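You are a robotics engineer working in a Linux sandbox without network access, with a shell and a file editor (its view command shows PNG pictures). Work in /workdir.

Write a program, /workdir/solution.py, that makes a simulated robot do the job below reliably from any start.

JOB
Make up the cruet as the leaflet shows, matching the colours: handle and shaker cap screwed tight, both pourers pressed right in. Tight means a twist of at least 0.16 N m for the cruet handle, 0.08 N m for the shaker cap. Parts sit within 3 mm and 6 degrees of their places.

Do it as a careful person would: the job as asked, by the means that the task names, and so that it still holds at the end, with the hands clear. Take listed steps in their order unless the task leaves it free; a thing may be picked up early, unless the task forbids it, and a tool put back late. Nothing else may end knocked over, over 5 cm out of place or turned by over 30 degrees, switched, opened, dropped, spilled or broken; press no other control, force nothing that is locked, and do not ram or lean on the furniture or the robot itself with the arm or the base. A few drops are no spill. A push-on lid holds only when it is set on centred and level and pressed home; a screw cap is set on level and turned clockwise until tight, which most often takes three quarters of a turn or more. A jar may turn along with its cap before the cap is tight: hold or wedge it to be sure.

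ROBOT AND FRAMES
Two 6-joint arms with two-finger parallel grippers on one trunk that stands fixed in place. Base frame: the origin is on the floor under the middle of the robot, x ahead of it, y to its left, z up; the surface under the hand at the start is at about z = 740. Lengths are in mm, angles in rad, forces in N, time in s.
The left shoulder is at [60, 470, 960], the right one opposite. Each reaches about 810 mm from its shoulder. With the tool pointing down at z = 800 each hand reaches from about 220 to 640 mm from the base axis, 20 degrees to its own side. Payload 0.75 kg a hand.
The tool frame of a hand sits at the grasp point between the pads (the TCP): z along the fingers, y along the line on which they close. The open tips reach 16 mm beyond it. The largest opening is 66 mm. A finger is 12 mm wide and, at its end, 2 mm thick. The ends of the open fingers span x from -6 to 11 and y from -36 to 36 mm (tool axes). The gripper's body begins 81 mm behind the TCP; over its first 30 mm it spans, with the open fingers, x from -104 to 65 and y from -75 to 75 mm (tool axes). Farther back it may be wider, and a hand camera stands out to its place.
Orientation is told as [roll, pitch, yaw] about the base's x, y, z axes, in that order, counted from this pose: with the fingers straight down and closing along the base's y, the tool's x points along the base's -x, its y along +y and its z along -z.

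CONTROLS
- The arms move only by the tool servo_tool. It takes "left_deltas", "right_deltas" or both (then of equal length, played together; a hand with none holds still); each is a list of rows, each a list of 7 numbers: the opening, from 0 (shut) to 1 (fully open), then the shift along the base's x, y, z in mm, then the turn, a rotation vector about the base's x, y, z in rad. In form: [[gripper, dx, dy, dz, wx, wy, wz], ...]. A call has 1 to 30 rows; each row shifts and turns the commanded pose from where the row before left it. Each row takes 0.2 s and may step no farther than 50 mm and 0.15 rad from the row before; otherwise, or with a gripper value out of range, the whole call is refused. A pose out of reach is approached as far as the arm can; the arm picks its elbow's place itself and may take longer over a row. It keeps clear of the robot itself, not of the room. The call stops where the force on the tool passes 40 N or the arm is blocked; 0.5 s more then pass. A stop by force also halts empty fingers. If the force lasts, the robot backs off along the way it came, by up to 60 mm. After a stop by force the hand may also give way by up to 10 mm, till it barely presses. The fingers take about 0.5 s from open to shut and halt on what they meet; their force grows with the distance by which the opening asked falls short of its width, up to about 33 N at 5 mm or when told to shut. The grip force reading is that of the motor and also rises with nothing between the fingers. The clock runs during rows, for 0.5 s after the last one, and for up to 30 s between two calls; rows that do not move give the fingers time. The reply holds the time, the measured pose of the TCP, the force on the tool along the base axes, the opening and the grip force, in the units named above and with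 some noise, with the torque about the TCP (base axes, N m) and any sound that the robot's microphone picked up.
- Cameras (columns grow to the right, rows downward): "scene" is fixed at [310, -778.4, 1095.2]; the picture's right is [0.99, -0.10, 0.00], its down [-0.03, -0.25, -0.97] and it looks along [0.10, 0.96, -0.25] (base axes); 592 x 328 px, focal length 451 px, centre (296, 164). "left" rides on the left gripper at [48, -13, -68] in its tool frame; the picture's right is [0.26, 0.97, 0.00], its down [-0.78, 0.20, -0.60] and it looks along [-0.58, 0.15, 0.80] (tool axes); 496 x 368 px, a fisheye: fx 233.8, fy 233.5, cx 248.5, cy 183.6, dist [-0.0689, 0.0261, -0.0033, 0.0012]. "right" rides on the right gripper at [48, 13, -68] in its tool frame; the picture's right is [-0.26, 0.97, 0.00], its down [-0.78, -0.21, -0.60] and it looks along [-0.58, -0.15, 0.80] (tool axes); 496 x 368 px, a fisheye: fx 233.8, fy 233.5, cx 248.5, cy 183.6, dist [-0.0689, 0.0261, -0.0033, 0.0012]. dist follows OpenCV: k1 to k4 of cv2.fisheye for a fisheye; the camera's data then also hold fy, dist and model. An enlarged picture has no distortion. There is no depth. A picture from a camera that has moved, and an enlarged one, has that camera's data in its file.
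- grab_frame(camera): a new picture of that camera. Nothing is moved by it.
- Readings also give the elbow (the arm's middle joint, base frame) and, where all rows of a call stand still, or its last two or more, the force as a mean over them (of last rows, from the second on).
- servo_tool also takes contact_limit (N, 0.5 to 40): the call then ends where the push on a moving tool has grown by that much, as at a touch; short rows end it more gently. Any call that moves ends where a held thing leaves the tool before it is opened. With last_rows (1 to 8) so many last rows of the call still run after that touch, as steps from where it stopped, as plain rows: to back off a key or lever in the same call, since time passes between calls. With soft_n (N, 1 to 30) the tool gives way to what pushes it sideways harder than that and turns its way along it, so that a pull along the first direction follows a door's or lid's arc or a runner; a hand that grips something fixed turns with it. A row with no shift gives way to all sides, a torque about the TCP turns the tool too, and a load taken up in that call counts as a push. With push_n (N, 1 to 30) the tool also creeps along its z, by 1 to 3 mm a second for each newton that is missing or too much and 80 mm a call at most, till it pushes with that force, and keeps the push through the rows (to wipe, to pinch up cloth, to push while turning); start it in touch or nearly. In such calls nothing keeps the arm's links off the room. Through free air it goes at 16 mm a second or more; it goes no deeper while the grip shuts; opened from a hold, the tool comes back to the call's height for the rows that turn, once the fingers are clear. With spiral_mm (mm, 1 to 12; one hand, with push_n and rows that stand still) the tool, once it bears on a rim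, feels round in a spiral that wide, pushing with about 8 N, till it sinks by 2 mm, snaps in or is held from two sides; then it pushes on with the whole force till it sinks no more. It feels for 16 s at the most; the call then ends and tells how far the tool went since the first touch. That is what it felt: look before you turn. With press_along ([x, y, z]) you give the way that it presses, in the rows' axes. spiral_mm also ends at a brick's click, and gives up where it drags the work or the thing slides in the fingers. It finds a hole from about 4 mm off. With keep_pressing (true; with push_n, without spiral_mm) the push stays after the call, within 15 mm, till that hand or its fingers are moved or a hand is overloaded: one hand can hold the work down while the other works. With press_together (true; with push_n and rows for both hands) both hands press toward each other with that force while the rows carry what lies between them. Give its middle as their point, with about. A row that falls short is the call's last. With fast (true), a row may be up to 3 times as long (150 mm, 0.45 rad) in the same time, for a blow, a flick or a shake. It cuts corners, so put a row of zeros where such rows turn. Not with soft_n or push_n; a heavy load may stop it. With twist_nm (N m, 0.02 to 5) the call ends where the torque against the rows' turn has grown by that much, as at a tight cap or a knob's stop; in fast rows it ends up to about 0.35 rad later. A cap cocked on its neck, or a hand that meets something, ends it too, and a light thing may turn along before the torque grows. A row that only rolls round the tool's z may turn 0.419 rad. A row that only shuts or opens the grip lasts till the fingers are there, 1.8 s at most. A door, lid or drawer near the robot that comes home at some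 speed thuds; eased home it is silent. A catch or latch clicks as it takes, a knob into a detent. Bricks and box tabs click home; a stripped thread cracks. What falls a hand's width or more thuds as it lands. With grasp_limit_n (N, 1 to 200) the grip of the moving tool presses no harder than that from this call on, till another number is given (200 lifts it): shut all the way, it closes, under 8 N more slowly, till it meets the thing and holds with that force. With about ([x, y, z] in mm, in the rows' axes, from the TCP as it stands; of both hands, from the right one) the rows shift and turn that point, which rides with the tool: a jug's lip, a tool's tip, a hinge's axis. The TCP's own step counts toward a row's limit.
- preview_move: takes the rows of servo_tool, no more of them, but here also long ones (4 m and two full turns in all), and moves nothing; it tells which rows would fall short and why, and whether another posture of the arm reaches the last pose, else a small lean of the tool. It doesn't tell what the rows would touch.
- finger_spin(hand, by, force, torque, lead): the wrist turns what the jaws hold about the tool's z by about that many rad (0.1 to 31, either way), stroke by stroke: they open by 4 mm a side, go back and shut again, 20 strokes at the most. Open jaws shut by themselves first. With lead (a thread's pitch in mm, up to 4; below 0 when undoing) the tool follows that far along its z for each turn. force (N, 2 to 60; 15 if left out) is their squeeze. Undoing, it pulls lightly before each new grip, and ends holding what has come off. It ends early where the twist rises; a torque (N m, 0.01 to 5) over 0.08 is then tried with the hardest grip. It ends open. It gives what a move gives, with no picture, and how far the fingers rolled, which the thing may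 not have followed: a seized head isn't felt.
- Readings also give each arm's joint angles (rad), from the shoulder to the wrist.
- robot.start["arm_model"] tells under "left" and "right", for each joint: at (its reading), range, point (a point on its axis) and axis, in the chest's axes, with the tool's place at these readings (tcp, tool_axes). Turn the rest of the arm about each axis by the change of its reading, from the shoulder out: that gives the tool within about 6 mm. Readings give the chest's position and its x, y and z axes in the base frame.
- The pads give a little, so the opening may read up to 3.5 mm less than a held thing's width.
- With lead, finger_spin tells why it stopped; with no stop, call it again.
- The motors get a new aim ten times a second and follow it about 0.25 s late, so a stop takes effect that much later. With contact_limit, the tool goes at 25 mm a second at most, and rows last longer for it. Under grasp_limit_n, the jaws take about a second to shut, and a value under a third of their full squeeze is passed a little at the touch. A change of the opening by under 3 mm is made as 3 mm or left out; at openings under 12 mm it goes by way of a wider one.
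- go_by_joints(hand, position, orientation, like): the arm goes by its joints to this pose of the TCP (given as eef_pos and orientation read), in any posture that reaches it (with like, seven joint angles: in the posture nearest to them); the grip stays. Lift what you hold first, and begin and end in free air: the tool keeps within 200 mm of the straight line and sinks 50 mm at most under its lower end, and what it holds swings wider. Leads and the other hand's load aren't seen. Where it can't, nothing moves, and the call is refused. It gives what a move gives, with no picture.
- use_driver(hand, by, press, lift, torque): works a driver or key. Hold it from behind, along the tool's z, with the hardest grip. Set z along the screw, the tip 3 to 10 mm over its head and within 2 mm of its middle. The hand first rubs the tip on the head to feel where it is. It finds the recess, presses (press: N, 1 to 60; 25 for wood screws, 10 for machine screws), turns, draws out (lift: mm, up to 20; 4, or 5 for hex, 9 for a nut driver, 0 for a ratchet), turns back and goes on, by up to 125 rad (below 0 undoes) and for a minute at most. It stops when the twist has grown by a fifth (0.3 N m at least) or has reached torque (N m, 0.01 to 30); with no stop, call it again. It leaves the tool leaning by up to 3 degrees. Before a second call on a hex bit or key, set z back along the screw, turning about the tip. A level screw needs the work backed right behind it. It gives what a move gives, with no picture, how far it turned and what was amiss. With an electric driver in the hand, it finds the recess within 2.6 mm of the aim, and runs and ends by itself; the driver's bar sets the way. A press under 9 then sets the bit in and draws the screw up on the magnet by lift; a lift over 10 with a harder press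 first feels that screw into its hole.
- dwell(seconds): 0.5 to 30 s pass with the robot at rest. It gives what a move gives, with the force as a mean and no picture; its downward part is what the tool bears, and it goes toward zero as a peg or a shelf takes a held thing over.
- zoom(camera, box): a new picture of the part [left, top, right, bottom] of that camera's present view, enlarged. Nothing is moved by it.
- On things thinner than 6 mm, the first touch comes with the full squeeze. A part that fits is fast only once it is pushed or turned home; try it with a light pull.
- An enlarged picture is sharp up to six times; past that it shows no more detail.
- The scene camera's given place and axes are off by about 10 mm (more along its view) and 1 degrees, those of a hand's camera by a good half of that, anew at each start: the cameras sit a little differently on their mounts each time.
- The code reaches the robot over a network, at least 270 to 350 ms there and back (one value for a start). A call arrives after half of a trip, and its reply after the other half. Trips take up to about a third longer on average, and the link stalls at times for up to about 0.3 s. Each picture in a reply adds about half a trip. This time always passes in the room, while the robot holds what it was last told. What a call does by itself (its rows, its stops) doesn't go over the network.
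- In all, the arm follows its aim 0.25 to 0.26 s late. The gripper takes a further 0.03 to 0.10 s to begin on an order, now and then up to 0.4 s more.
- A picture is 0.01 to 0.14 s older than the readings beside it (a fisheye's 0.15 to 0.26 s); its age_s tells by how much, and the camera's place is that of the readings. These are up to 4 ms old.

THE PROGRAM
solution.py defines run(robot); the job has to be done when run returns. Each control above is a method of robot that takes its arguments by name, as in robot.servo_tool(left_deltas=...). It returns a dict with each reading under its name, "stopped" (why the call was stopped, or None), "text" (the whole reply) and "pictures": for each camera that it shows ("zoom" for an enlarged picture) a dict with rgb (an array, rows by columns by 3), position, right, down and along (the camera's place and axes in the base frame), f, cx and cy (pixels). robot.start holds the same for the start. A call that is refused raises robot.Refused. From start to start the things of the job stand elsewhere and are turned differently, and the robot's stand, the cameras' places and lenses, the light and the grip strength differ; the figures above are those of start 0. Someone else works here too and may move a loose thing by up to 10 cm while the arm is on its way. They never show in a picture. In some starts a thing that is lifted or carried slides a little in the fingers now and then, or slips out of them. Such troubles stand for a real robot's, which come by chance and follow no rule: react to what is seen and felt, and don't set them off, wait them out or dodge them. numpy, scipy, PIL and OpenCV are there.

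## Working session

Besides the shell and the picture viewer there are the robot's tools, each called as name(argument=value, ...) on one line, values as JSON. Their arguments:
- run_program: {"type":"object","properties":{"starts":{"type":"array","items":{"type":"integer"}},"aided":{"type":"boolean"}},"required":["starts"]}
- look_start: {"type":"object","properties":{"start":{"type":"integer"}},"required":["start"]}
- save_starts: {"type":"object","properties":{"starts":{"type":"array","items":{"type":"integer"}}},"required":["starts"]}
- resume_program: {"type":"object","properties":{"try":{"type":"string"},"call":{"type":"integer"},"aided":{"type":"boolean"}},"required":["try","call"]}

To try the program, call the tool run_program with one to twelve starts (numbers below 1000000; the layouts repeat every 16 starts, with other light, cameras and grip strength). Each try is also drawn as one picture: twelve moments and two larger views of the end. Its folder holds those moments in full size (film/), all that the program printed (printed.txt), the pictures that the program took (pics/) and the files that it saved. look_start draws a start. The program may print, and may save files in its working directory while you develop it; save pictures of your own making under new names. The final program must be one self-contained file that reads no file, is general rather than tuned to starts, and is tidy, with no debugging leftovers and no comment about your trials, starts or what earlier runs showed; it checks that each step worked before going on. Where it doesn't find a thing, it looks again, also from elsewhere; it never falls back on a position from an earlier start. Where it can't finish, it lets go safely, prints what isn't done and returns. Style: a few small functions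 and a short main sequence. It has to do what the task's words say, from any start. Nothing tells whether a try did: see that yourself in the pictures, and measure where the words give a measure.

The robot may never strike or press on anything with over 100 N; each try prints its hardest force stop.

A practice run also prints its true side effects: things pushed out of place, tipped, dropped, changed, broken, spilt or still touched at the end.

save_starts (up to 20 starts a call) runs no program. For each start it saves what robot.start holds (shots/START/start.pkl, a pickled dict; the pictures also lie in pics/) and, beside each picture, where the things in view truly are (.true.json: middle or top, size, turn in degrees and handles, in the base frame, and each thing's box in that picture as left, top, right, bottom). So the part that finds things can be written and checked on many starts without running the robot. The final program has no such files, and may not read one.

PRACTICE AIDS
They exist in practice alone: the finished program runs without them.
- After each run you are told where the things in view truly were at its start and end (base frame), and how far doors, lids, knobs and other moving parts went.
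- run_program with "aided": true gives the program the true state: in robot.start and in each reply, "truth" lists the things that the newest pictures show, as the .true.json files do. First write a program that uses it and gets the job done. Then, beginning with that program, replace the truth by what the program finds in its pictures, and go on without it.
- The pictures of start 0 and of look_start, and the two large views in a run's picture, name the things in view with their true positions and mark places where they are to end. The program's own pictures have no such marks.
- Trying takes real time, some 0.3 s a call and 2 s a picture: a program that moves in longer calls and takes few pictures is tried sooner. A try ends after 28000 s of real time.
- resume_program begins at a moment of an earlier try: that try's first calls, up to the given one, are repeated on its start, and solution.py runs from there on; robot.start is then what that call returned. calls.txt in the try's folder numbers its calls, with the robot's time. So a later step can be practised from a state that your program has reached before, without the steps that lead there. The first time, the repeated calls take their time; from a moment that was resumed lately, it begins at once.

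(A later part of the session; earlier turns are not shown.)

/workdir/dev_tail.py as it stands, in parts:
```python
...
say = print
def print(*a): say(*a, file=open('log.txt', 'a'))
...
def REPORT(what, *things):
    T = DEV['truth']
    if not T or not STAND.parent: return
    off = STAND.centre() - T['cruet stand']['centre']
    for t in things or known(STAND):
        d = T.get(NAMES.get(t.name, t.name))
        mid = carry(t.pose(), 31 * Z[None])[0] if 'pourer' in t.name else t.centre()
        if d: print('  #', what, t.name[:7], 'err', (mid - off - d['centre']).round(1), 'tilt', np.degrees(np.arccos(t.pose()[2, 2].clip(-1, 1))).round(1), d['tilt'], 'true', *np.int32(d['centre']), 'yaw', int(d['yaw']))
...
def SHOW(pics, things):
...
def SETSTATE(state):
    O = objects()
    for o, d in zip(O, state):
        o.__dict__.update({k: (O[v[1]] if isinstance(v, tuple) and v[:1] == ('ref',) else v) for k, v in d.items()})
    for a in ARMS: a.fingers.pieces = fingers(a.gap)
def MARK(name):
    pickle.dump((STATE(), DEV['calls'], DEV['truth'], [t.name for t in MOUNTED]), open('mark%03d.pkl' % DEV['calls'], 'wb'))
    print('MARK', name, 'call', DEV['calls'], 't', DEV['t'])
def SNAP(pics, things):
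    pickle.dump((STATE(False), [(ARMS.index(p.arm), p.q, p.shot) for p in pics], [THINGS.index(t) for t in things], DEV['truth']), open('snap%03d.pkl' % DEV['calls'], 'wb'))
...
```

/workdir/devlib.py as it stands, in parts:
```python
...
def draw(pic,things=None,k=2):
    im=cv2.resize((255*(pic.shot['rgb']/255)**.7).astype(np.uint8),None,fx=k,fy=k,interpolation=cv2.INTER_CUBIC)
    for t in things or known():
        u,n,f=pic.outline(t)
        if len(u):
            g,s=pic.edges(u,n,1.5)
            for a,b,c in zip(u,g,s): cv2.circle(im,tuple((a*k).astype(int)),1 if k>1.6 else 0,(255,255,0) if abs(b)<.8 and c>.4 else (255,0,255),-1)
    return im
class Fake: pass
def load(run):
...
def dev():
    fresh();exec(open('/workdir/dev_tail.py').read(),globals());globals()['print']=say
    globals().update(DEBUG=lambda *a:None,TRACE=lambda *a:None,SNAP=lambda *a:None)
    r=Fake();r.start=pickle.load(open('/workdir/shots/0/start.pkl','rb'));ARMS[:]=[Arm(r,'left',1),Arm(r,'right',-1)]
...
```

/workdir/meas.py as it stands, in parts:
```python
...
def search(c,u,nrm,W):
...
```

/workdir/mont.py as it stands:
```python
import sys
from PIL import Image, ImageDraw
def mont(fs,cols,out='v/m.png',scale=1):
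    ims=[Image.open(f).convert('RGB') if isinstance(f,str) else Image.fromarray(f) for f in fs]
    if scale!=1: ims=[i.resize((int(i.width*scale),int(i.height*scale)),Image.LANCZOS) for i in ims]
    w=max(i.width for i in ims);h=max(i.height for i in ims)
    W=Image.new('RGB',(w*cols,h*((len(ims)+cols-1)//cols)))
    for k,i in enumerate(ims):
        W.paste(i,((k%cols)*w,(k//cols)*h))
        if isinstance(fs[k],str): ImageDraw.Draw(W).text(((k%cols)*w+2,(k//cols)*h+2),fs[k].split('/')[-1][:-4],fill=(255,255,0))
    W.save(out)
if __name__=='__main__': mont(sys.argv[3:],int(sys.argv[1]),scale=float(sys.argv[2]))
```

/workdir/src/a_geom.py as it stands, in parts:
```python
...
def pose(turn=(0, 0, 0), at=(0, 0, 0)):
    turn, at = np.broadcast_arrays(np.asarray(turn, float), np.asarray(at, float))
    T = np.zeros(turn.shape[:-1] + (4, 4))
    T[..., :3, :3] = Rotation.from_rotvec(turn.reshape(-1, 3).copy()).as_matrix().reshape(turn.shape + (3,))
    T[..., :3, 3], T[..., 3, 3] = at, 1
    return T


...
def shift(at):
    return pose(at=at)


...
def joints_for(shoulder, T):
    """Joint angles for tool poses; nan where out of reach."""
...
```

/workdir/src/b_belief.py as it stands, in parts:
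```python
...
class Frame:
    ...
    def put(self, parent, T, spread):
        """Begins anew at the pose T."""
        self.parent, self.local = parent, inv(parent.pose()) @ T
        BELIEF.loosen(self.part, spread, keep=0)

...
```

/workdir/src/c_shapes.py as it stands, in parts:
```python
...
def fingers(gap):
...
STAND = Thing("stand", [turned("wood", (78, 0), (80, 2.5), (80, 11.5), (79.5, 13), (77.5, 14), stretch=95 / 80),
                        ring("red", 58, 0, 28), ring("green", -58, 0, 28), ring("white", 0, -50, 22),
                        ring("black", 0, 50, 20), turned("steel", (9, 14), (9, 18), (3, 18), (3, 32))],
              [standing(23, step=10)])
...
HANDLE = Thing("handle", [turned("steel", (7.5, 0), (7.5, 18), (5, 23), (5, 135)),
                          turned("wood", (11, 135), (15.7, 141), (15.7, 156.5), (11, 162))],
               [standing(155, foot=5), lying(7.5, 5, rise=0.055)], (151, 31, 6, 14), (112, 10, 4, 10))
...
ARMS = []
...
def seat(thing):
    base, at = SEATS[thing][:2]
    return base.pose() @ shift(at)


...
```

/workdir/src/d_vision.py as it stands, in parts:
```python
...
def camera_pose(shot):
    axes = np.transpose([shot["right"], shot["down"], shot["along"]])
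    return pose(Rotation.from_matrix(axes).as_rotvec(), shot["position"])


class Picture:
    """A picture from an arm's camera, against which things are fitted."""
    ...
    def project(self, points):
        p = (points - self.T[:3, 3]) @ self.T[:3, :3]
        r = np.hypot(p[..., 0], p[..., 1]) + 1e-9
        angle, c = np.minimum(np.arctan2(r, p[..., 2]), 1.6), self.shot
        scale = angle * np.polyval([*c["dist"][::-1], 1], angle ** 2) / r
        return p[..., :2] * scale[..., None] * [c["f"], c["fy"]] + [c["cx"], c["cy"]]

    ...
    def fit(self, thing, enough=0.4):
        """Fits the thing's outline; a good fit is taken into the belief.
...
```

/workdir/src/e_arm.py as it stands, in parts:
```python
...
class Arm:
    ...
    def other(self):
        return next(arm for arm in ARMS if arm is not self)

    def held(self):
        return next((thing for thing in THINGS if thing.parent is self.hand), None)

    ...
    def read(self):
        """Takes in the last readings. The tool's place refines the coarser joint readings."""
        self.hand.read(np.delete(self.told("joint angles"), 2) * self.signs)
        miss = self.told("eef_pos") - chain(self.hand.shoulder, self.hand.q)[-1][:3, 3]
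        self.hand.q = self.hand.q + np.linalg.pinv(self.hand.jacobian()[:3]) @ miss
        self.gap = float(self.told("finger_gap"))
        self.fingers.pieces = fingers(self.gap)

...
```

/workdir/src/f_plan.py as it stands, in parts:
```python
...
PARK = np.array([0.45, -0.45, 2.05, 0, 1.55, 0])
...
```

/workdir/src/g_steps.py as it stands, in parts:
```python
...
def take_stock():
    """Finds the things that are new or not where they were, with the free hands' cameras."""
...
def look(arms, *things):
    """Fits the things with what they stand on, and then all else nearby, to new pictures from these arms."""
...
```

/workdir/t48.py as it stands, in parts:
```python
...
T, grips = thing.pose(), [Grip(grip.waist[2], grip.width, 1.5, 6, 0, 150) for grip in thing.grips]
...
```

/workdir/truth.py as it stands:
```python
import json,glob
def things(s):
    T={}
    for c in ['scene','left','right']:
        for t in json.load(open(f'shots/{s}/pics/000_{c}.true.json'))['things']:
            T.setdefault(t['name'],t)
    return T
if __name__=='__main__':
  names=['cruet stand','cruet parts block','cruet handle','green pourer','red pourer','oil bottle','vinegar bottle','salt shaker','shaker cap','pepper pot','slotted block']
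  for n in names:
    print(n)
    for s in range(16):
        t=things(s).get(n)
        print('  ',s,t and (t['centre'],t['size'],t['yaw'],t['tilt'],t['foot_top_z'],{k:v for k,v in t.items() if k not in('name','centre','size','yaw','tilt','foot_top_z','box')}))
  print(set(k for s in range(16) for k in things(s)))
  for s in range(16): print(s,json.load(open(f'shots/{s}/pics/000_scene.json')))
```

View /workdir/runs/051_start173/film.png

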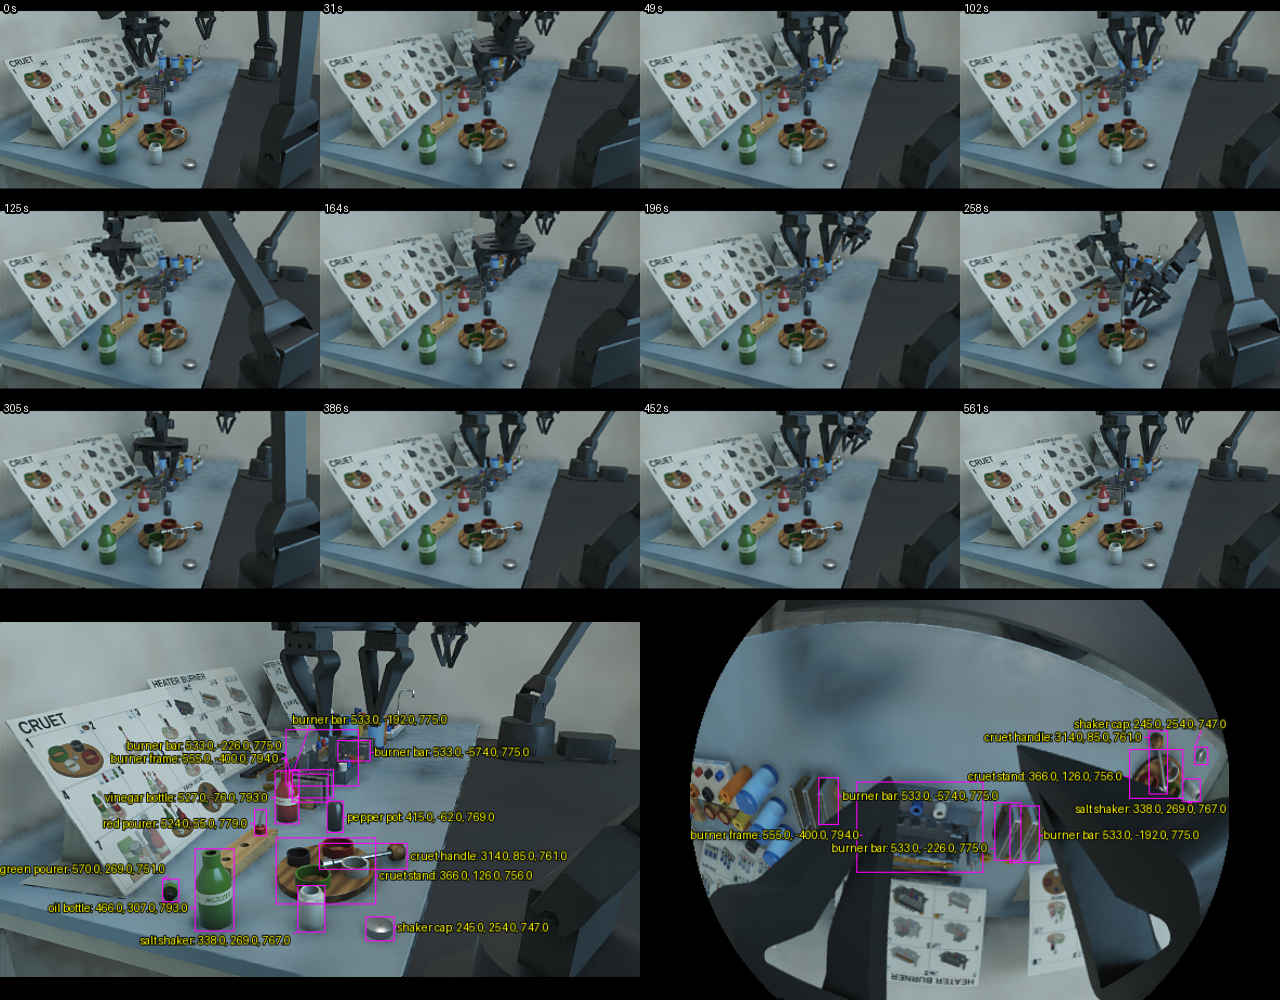

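View /workdir/runs/051_start164/film.png

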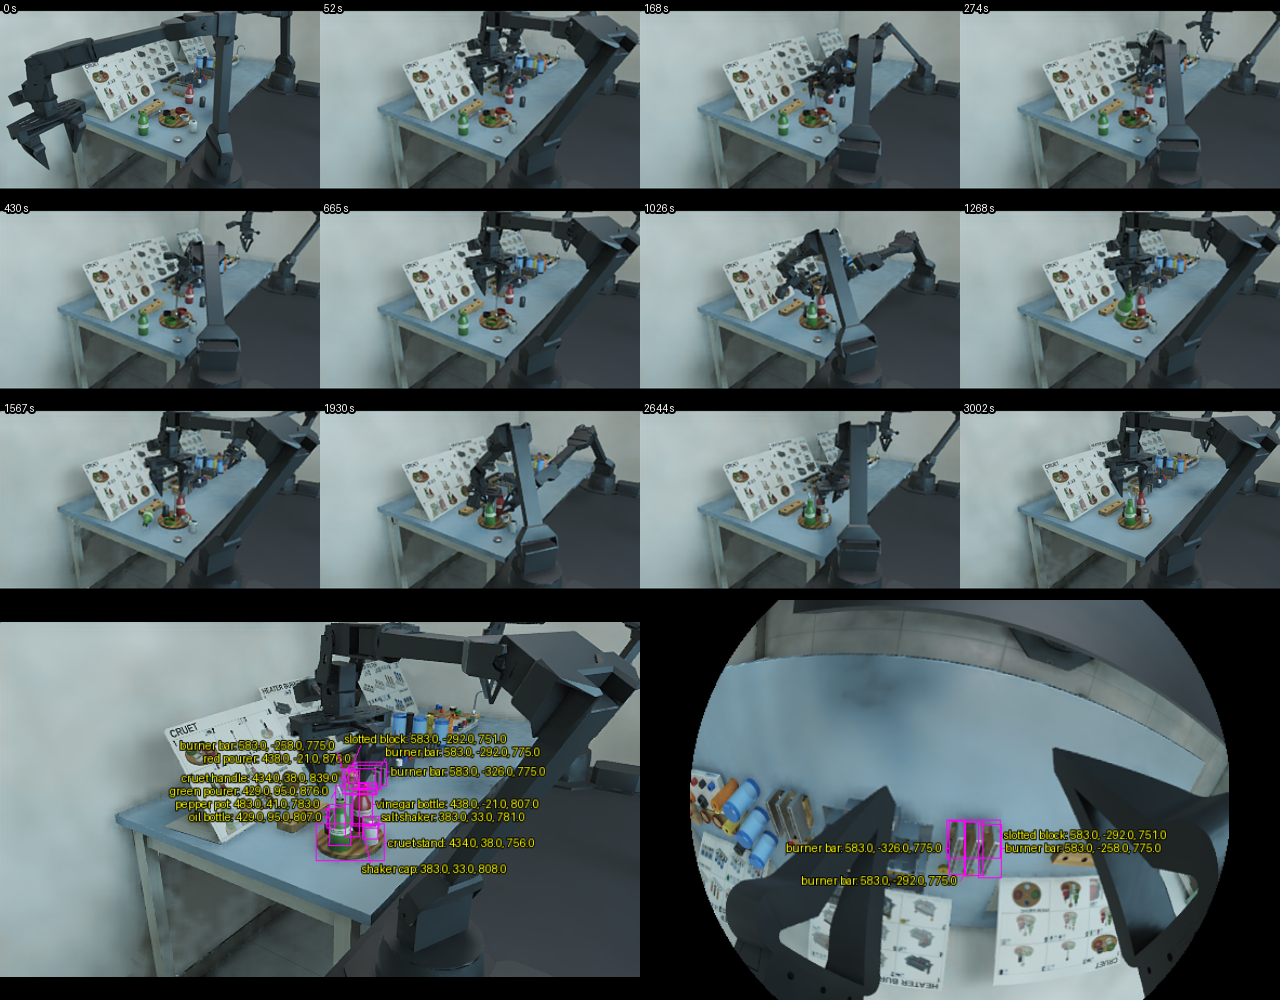

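```bash
cd /workdir; ls runs/051_start173/pics | grep png | tr '\n' ' '; echo; ls runs/051_start164/pics | grep png | tr '\n' ' '
```

```text
000_left.png 000_right.png 000_scene.png 006_left.png 009_left.png 011_left.png 015_left.png 018_left.png 020_left.png 025_right.png 028_right.png 031_right.png 035_right.png 038_right.png 040_right.png 048_left.png 050_left.png 070_left.png 072_left.png 074_left.png 078_left.png 081_left.png 083_left.png 088_right.png 090_right.png 092_right.png 096_right.png 099_right.png 101_right.png 107_left.png 110_left.png 119_left.png 126_right.png 127_left.png 130_right.png 131_left.png 147_right.png 148_left.png 153_right.png 154_left.png 160_left.png 164_left.png 166_left.png 168_left.png 172_left.png 174_left.png 176_left.png 181_right.png 183_right.png 185_right.png 189_right.png 191_right.png 193_right.png 198_right.png 202_left.png 204_left.png 207_left.png 210_left.png 212_left.png 214_left.png 219_right.png 221_right.png 223_right.png 226_right.png 229_right.png 231_right.png 235_right.png 240_left.png 242_left.png 244_left.png 247_left.png 249_left.png 252_left.png 256_right.png 258_right.png 260_right.png 263_right.png 266_right.png 268_right.png 272_right.png 
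000_left.png 000_right.png 000_scene.png 006_left.png 009_left.png 012_left.png 016_left.png 019_left.png 021_left.png 026_right.png 029_right.png 032_right.png 036_right.png 039_right.png 041_right.png 049_left.png 051_left.png 062_left.png 072_right.png 073_left.png 076_right.png 078_left.png 093_right.png 094_left.png 099_right.png 1002_right.png 1004_right.png 1006_right.png 1009_right.png 100_left.png 1012_right.png 1014_right.png 1018_left.png 1020_left.png 1038_left.png 1040_left.png 1055_left.png 1061_right.png 1063_right.png 1073_right.png 107_left.png 1089_right.png 1094_right.png 1096_right.png 109_left.png 1106_right.png 1112_left.png 1113_right.png 1116_left.png 1117_right.png 1126_left.png 1127_right.png 1130_left.png 1131_right.png 1136_left.png 1137_right.png 1141_left.png 1142_right.png 1146_right.png 1148_right.png 1166_right.png 1168_right.png 1186_right.png 1188_right.png 1203_right.png 1208_left.png 1210_left.png 1219_left.png 1224_right.png 1225_left.png 1228_right.png 1229_left.png 1241_right.png 1242_left.png 1246_right.png 1247_left.png 1256_left.png 1258_left.png 1268_left.png 1274_right.png 1275_left.png 1278_right.png 1279_left.png 127_left.png 1291_right.png 1292_left.png 1296_right.png 1297_left.png 1302_left.png 1304_left.png 130_left.png 1319_left.png 1321_left.png 1337_left.png 1339_left.png 1355_left.png 1357_left.png 1373_left.png 1375_left.png 1390_left.png 1392_left.png 1407_left.png 1409_left.png 1426_left.png 1428_left.png 1444_left.png 1446_left.png 1462_left.png 1464_left.png 1479_left.png 1481_left.png 148_left.png 1495_left.png 1497_left.png 150_left.png 1511_left.png 1517_left.png 1519_left.png 1521_left.png 1524_left.png 1526_left.png 1528_left.png 1532_right.png 1534_right.png 1536_right.png 1539_right.png 1541_right.png 1543_right.png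 169_left.png 171_left.png 188_left.png 191_left.png 208_left.png 210_left.png 227_left.png 229_left.png 245_left.png 247_left.png 264_left.png 266_left.png 283_left.png 285_left.png 304_left.png 306_left.png 322_left.png 324_left.png 339_left.png 341_left.png 359_left.png 366_right.png 368_right.png 377_right.png 382_left.png 383_right.png 386_left.png 387_right.png 398_left.png 399_right.png 403_left.png 404_right.png 411_left.png 413_left.png 422_left.png 426_right.png 427_left.png 431_right.png 432_left.png 443_right.png 444_left.png 448_right.png 449_left.png 456_right.png 458_right.png 467_right.png 472_left.png 473_right.png 476_left.png 477_right.png 489_left.png 490_right.png 494_left.png 495_right.png 504_left.png 506_left.png 516_left.png 524_right.png 525_left.png 528_right.png 529_left.png 536_right.png 537_left.png 542_right.png 543_left.png 546_right.png 547_left.png 555_right.png 556_left.png 561_right.png 562_left.png 565_right.png 566_left.png 573_right.png 574_left.png 578_right.png 579_left.png 582_right.png 583_left.png 591_right.png 592_left.png 598_right.png 599_left.png 602_right.png 603_left.png 611_right.png 612_left.png 616_right.png 617_left.png 620_right.png 621_left.png 629_right.png 630_left.png 642_right.png 644_right.png 646_right.png 649_right.png 651_right.png 653_right.png 657_right.png 659_right.png 662_right.png 665_right.png 667_right.png 669_right.png 673_right.png 675_right.png 677_right.png 680_right.png 682_right.png 684_right.png 692_right.png 694_right.png 696_right.png 699_right.png 701_right.png 703_right.png 722_left.png 727_left.png 729_left.png 731_left.png 734_left.png 736_left.png 739_left.png 743_right.png 745_right.png 747_right.png 750_right.png 752_right.png 754_right.png 759_left.png 761_left.png 771_left.png 785_left.png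 787_left.png 789_left.png 792_left.png 794_left.png 796_left.png 800_right.png 802_right.png 804_right.png 807_right.png 810_right.png 812_right.png 817_left.png 819_left.png 828_left.png 843_left.png 845_left.png 848_left.png 851_left.png 853_left.png 855_left.png 859_right.png 861_right.png 863_right.png 866_right.png 868_right.png 870_right.png 875_left.png 877_left.png 888_left.png 902_left.png 904_left.png 906_left.png 909_left.png 911_left.png 913_left.png 917_right.png 919_right.png 921_right.png 924_right.png 926_right.png 929_right.png 934_left.png 936_left.png 945_left.png 952_right.png 953_left.png 956_right.png 957_left.png 969_right.png 970_left.png 974_right.png 975_left.png 982_left.png 987_left.png 989_left.png 991_left.png 994_left.png 996_left.png 998_left.png 
```

```bash
cd /workdir; P=runs/051_start173/pics; python3 - <<'E'
from mont import mont
P='runs/051_start173/pics/'
mont([P+n+'.png' for n in '130_right 147_right 153_right 131_left 148_left 154_left 160_left 164_left 166_left'.split()],3,'v/m.png',1.0)
P='runs/051_start164/pics/'
mont([P+n+'.png' for n in '528_right 536_right 546_right 555_right 573_right 591_right 611_right 629_right 630_left 537_left 722_left 771_left'.split()],4,'v/m2.png',0.95)
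E
sed -n 118,150p runs/051_start173/calls.txt | tr '\n' ';'
```

```text
118 278.1 s servo_tool;119 279.1 s servo_tool;120 280.2 s servo_tool;121 280.5 s grab_frame;122 281.0 s grab_frame;123 284.0 s servo_tool;124 285.4 s servo_tool;125 287.1 s servo_tool;126 287.5 s grab_frame;127 288.0 s grab_frame;128 296.1 s servo_tool;129 297.3 s servo_tool;130 301.2 s servo_tool;131 305.1 s servo_tool;132 305.5 s grab_frame;133 309.7 s servo_tool;134 311.6 s servo_tool;135 315.1 s servo_tool;136 315.5 s grab_frame;137 318.2 s servo_tool;138 318.6 s grab_frame;139 320.7 s servo_tool;140 321.0 s grab_frame;141 324.9 s servo_tool;142 328.5 s servo_tool;143 328.8 s grab_frame;144 333.8 s servo_tool;145 334.1 s grab_frame;146 338.2 s servo_tool;147 338.5 s grab_frame;148 342.0 s servo_tool;149 343.2 s servo_tool;150 346.7 s servo_tool;
```

View /workdir/v/m.png

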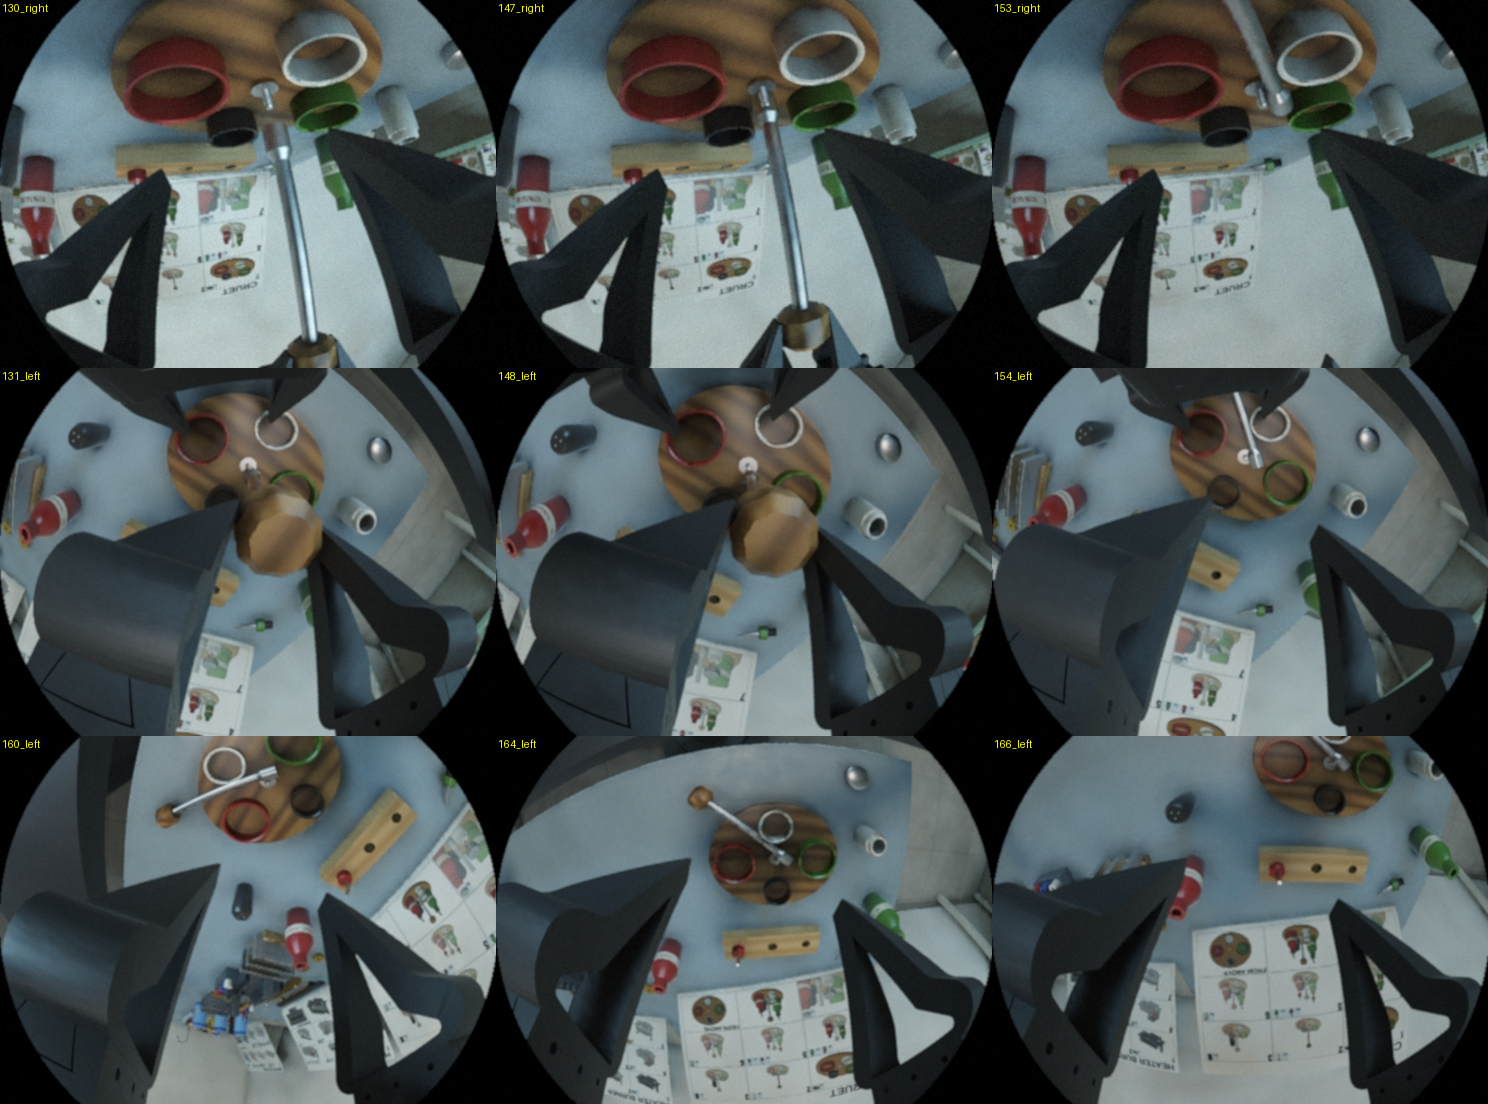

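View /workdir/v/m2.png

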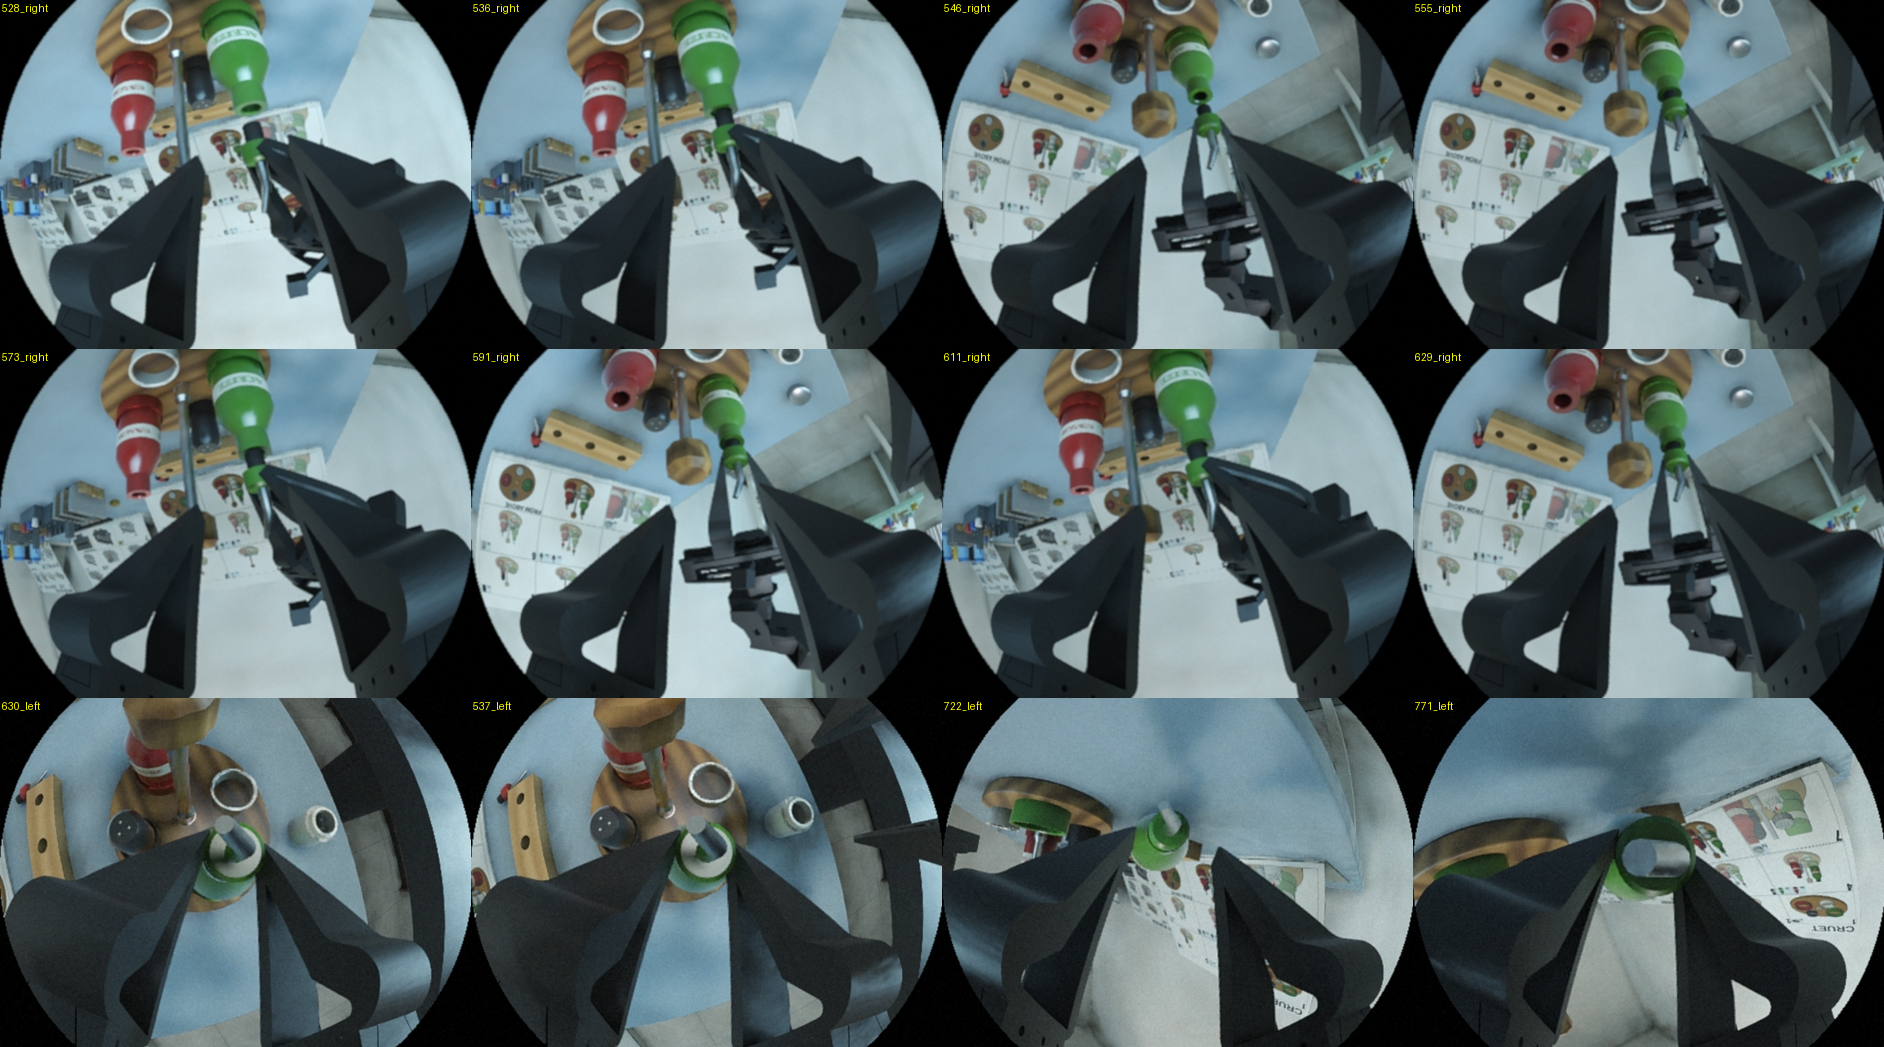

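save_starts(starts=[173])

```text
shots/173: start.pkl, pics/000_scene.true.json, pics/000_right.true.json, pics/000_left.true.json
```

```bash
cd /workdir; cat > rp.py <<'E'
exec(open('devlib.py').read())
import json
from PIL import Image
for n in 'NOTE SNAP SHOW REPORT MARK'.split(): globals()[n]=lambda *a:None
RUN='051_start173'
r=Fake();r.start=pickle.load(open('shots/173/start.pkl','rb'))
ARMS[:]=[Arm(r,'left',1),Arm(r,'right',-1)]
def pic(n,gap=66,parked=True):
    f=glob.glob(f'runs/{RUN}/pics/{n:03d}_*.png')[0];a=ARMS['right' in f]
    s=json.load(open(f[:-3]+'json'));s['rgb']=np.array(Image.open(f).convert('RGB'))
    if parked: a.other().hand.read(PARK*a.other().signs)
    a.gap=gap;a.fingers.pieces=fingers(gap);a.hand.read(a.joints_for(camera_pose(s)@inv(a.mount)));return Picture(a,s)
def stock(L,R):
    it=iter([L,R]*3)
    def sv(arm,sc):
        ps=[pic(n) for n in next(it)]
        Picture(arm,dict(ps[-1].shot,rgb=np.mean([p.shot['rgb'] for p in ps],0))).fit(arm.fingers);return ps
    globals().update(survey=sv,park=lambda a:a.hand.read(PARK*a.signs))
    for a in ARMS: a.read=lambda a=a:a.hand.read(PARK*a.signs)
    take_stock()
E
cat > t49.py <<'E'
exec(open('rp.py').read())
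stock([6,9,11,15,18,20],[25,28,31,35,38,40]);stock([70,72,74,78,81,83],[88,90,92,96,99,101])
L,R=ARMS;t=HANDLE;ims=[]
NOTE=lambda t,s,f:print('   ',t.name,s,np.round([-1 if q is None else q for q in f],2))
for n in (107,110):
    p=pic(n,45);L.picture=lambda:p;look([L],t)
P=t.pose();p=pic(119,30);t.put(L.hand,shift(40*Z)@P,np.array([2, 2, 4, 0.02, 0.02, 0.02]));L.picture=lambda:p;look([L],t)
for a,b in ((126,127),(130,131),(147,148)):
    pic(b,30,False);pr=pic(a,66,False);pl=pic(b,30,False);R.picture=lambda:pr;L.picture=lambda:pl
    look([R,L],STAND,t);T=inv(seat(t))@t.pose();print(a,'off',T[:3,3].round(1),np.degrees(T[:2,2]).round(1),'world',(t.pose()-seat(t))[:3,3].round(1),'hand',L.hand.pose()[:3,3].round(1))
    for p in (pr,pl):
        im=draw(p,[STAND,t],k=5);c=(p.project(seat(t)[None,:3,3]+12*Z)[0]*5).astype(int)
        raw=cv2.resize((255*(p.shot['rgb']/255)**.7).astype(np.uint8),None,fx=5,fy=5,interpolation=cv2.INTER_CUBIC)
        if a>126: ims+=[np.ascontiguousarray(i[c[1]-220:c[1]+220,c[0]-220:c[0]+220]) for i in (raw,im)]
mont(ims,4)
E
time python3 t49.py | grep -v "^find\|still"
```

```text
    handle 1 [0.48]
    handle 3 [0.54]
    handle 8 [0.52]
    handle 1 [0.47]
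    handle 3 [0.45]
    handle 8 [0.47]
    handle 1 [0.54]
    handle 3 [0.64]
    handle 8 [0.57]
    stand 1 [0.52 0.61]
    stand 3 [0.57 0.59]
    stand 8 [0.57 0.59]
    handle 1 [0.76 0.48]
    handle 3 [0.76 0.44]
    handle 8 [0.76 0.49]
126 off [ 2.3 -3.2 36.3] [-0.8  1.1] world [-2.9 -2.1 36.3] hand [374.  131.7 945.1]
    stand 1 [0.55 0.65]
    stand 3 [0.56 0.65]
    stand 8 [0.56 0.65]
    handle 1 [0.74 0.54]
    handle 3 [0.72 0.49]
    handle 8 [0.73 0.52]
130 off [ 2.7 -2.7 27.2] [-1.2  1.1] world [-2.6 -2.6 27.2] hand [373.3 132.2 936.9]
    stand 1 [0.61 0.63]
    stand 3 [0.6  0.62]
    stand 8 [0.61 0.62]
    handle 1 [0.55 0.54]
    handle 3 [0.56 0.56]
    handle 8 [0.56 0.54]
147 off [ 2.2 -0.7  0.4] [-0.6  1. ] world [-0.7 -2.2  0.4] hand [374.5 130.5 911.2]
real	0m47.346s
user	1m15.442s
sys	0m0.674s
```

View /workdir/v/m.png

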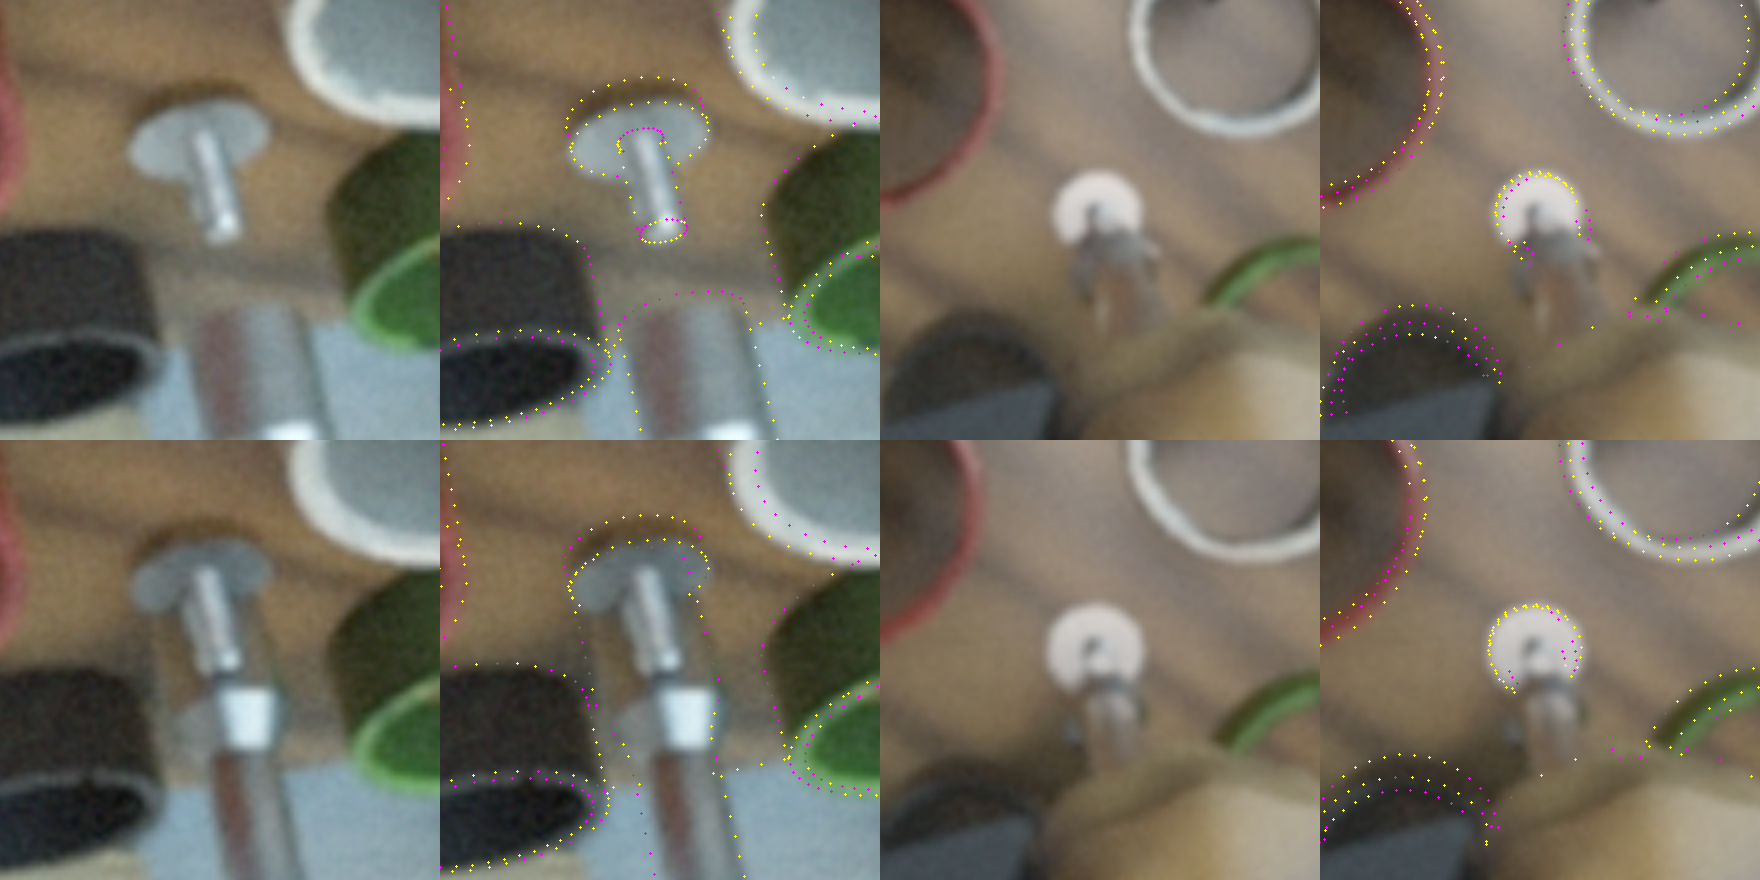

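```bash
cd /workdir; cat > t50.py <<'E'
exec(open('devlib.py').read())
import re
dev();rows=[]
for d in sorted(glob.glob('runs/04[3-6]_*')+glob.glob('runs/050_*')):
    if not os.path.exists(d+'/log.txt'): continue
    L=open(d+'/log.txt').read().split('\n');n=None;tries=[]
    for l in L:
        if l.startswith('  look'): n=int(l.split()[1])
        if '# over handle' in l: tries.append((n,re.search(r'err \[(.*?)\]',l).group(1)))
        if l.startswith('MARK down handle'): break
    out=[]
    for n,e in tries[:3]:
        try: state,shots,*_=pickle.load(open(f'{d}/snap{n:03d}.pkl','rb'));SETSTATE(state)
        except Exception as x: continue
        a=next(a for a in ARMS if a.held());v=a.other().camera.pose()[:3,3]-seat(HANDLE)[:3,3]
        e=np.array(e.split(),float);y=a.hand.pose()[:3,1];x=np.cross(y,Z)
        out.append((round(abs(y@v)/norm(v),2),round(e@x,1),round(e@y,1)))
    if out: rows.append((out[0][0],len(tries),d[5:],[tuple(map(float,o)) for o in out]))
for r in sorted(rows): say(*r)
E
time python3 t50.py
```

```text
0.04 1 045_start95 [(0.04, 0.2, 0.6)]
0.05 1 046_start127 [(0.05, -0.9, -0.1)]
0.07 2 050_start159 [(0.07, -0.2, -0.0), (0.82, 0.0, 0.0)]
0.13 1 045_start96 [(0.13, 0.7, -0.0)]
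0.13 2 045_start102 [(0.13, 2.3, 0.4), (0.82, -0.3, -0.2)]
0.14 1 050_start150 [(0.14, 1.7, -0.0)]
0.15 1 046_start112 [(0.15, 0.3, 0.7)]
0.23 3 045_start110 [(0.23, -1.6, -0.8), (0.73, 0.3, -0.1), (0.2, -0.2, -0.8)]
0.25 2 045_start103 [(0.25, 0.9, 0.0), (0.56, -0.3, 0.1)]
0.27 3 050_start151 [(0.27, -0.7, -0.5), (0.51, -0.7, 0.7), (0.5, -0.6, -0.9)]
0.28 1 046_start119 [(0.28, -1.2, -0.8)]
0.33 1 046_start113 [(0.33, 1.7, -0.1)]
0.36 1 046_start126 [(0.36, -0.3, 0.0)]
0.42 1 046_start124 [(0.42, -0.9, 1.1)]
0.42 3 046_start117 [(0.42, -1.3, -1.3), (0.64, -0.9, 1.5), (0.63, -0.9, -0.7)]
0.43 1 050_start157 [(0.43, -0.1, -0.2)]
0.43 1 050_start158 [(0.43, 0.1, 0.2)]
0.44 1 050_start149 [(0.44, -0.5, 0.4)]
0.46 1 045_start107 [(0.46, -0.2, -0.6)]
0.47 1 045_start99 [(0.47, 0.6, -0.6)]
0.52 1 045_start98 [(0.52, -1.5, -0.9)]
0.61 1 046_start115 [(0.61, -1.1, 0.1)]
0.69 1 050_start147 [(0.69, 0.3, -0.2)]
0.71 1 046_start120 [(0.71, -0.9, 1.0)]
0.74 1 045_start108 [(0.74, 0.0, -0.5)]
0.78 1 046_start122 [(0.78, -0.5, 0.9)]
0.8 1 045_start104 [(0.8, 1.2, -0.7)]
0.8 1 050_start145 [(0.8, -0.3, 0.0)]
0.8 3 050_start144 [(0.8, -0.8, 1.0), (0.83, -0.4, 2.0), (0.83, -0.5, -0.2)]
0.81 1 050_start154 [(0.81, -0.2, 0.7)]
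0.81 6 050_start166 [(0.81, 0.2, 1.1), (0.25, 0.9, 0.4), (0.82, -0.3, 1.3)]
0.83 1 045_start106 [(0.83, 0.2, -0.4)]
0.83 1 046_start116 [(0.83, 0.2, -1.0)]
0.84 7 046_start118 [(0.84, -0.0, 3.3), (0.73, 1.2, 3.3), (0.84, 0.7, 3.1)]
0.85 1 050_start148 [(0.85, -0.0, -0.2)]
0.86 3 045_start100 [(0.86, 0.0, -0.9), (0.7, -0.2, 0.8), (0.84, 0.1, -0.2)]
real	0m1.319s
user	0m1.043s
sys	0m0.187s
```

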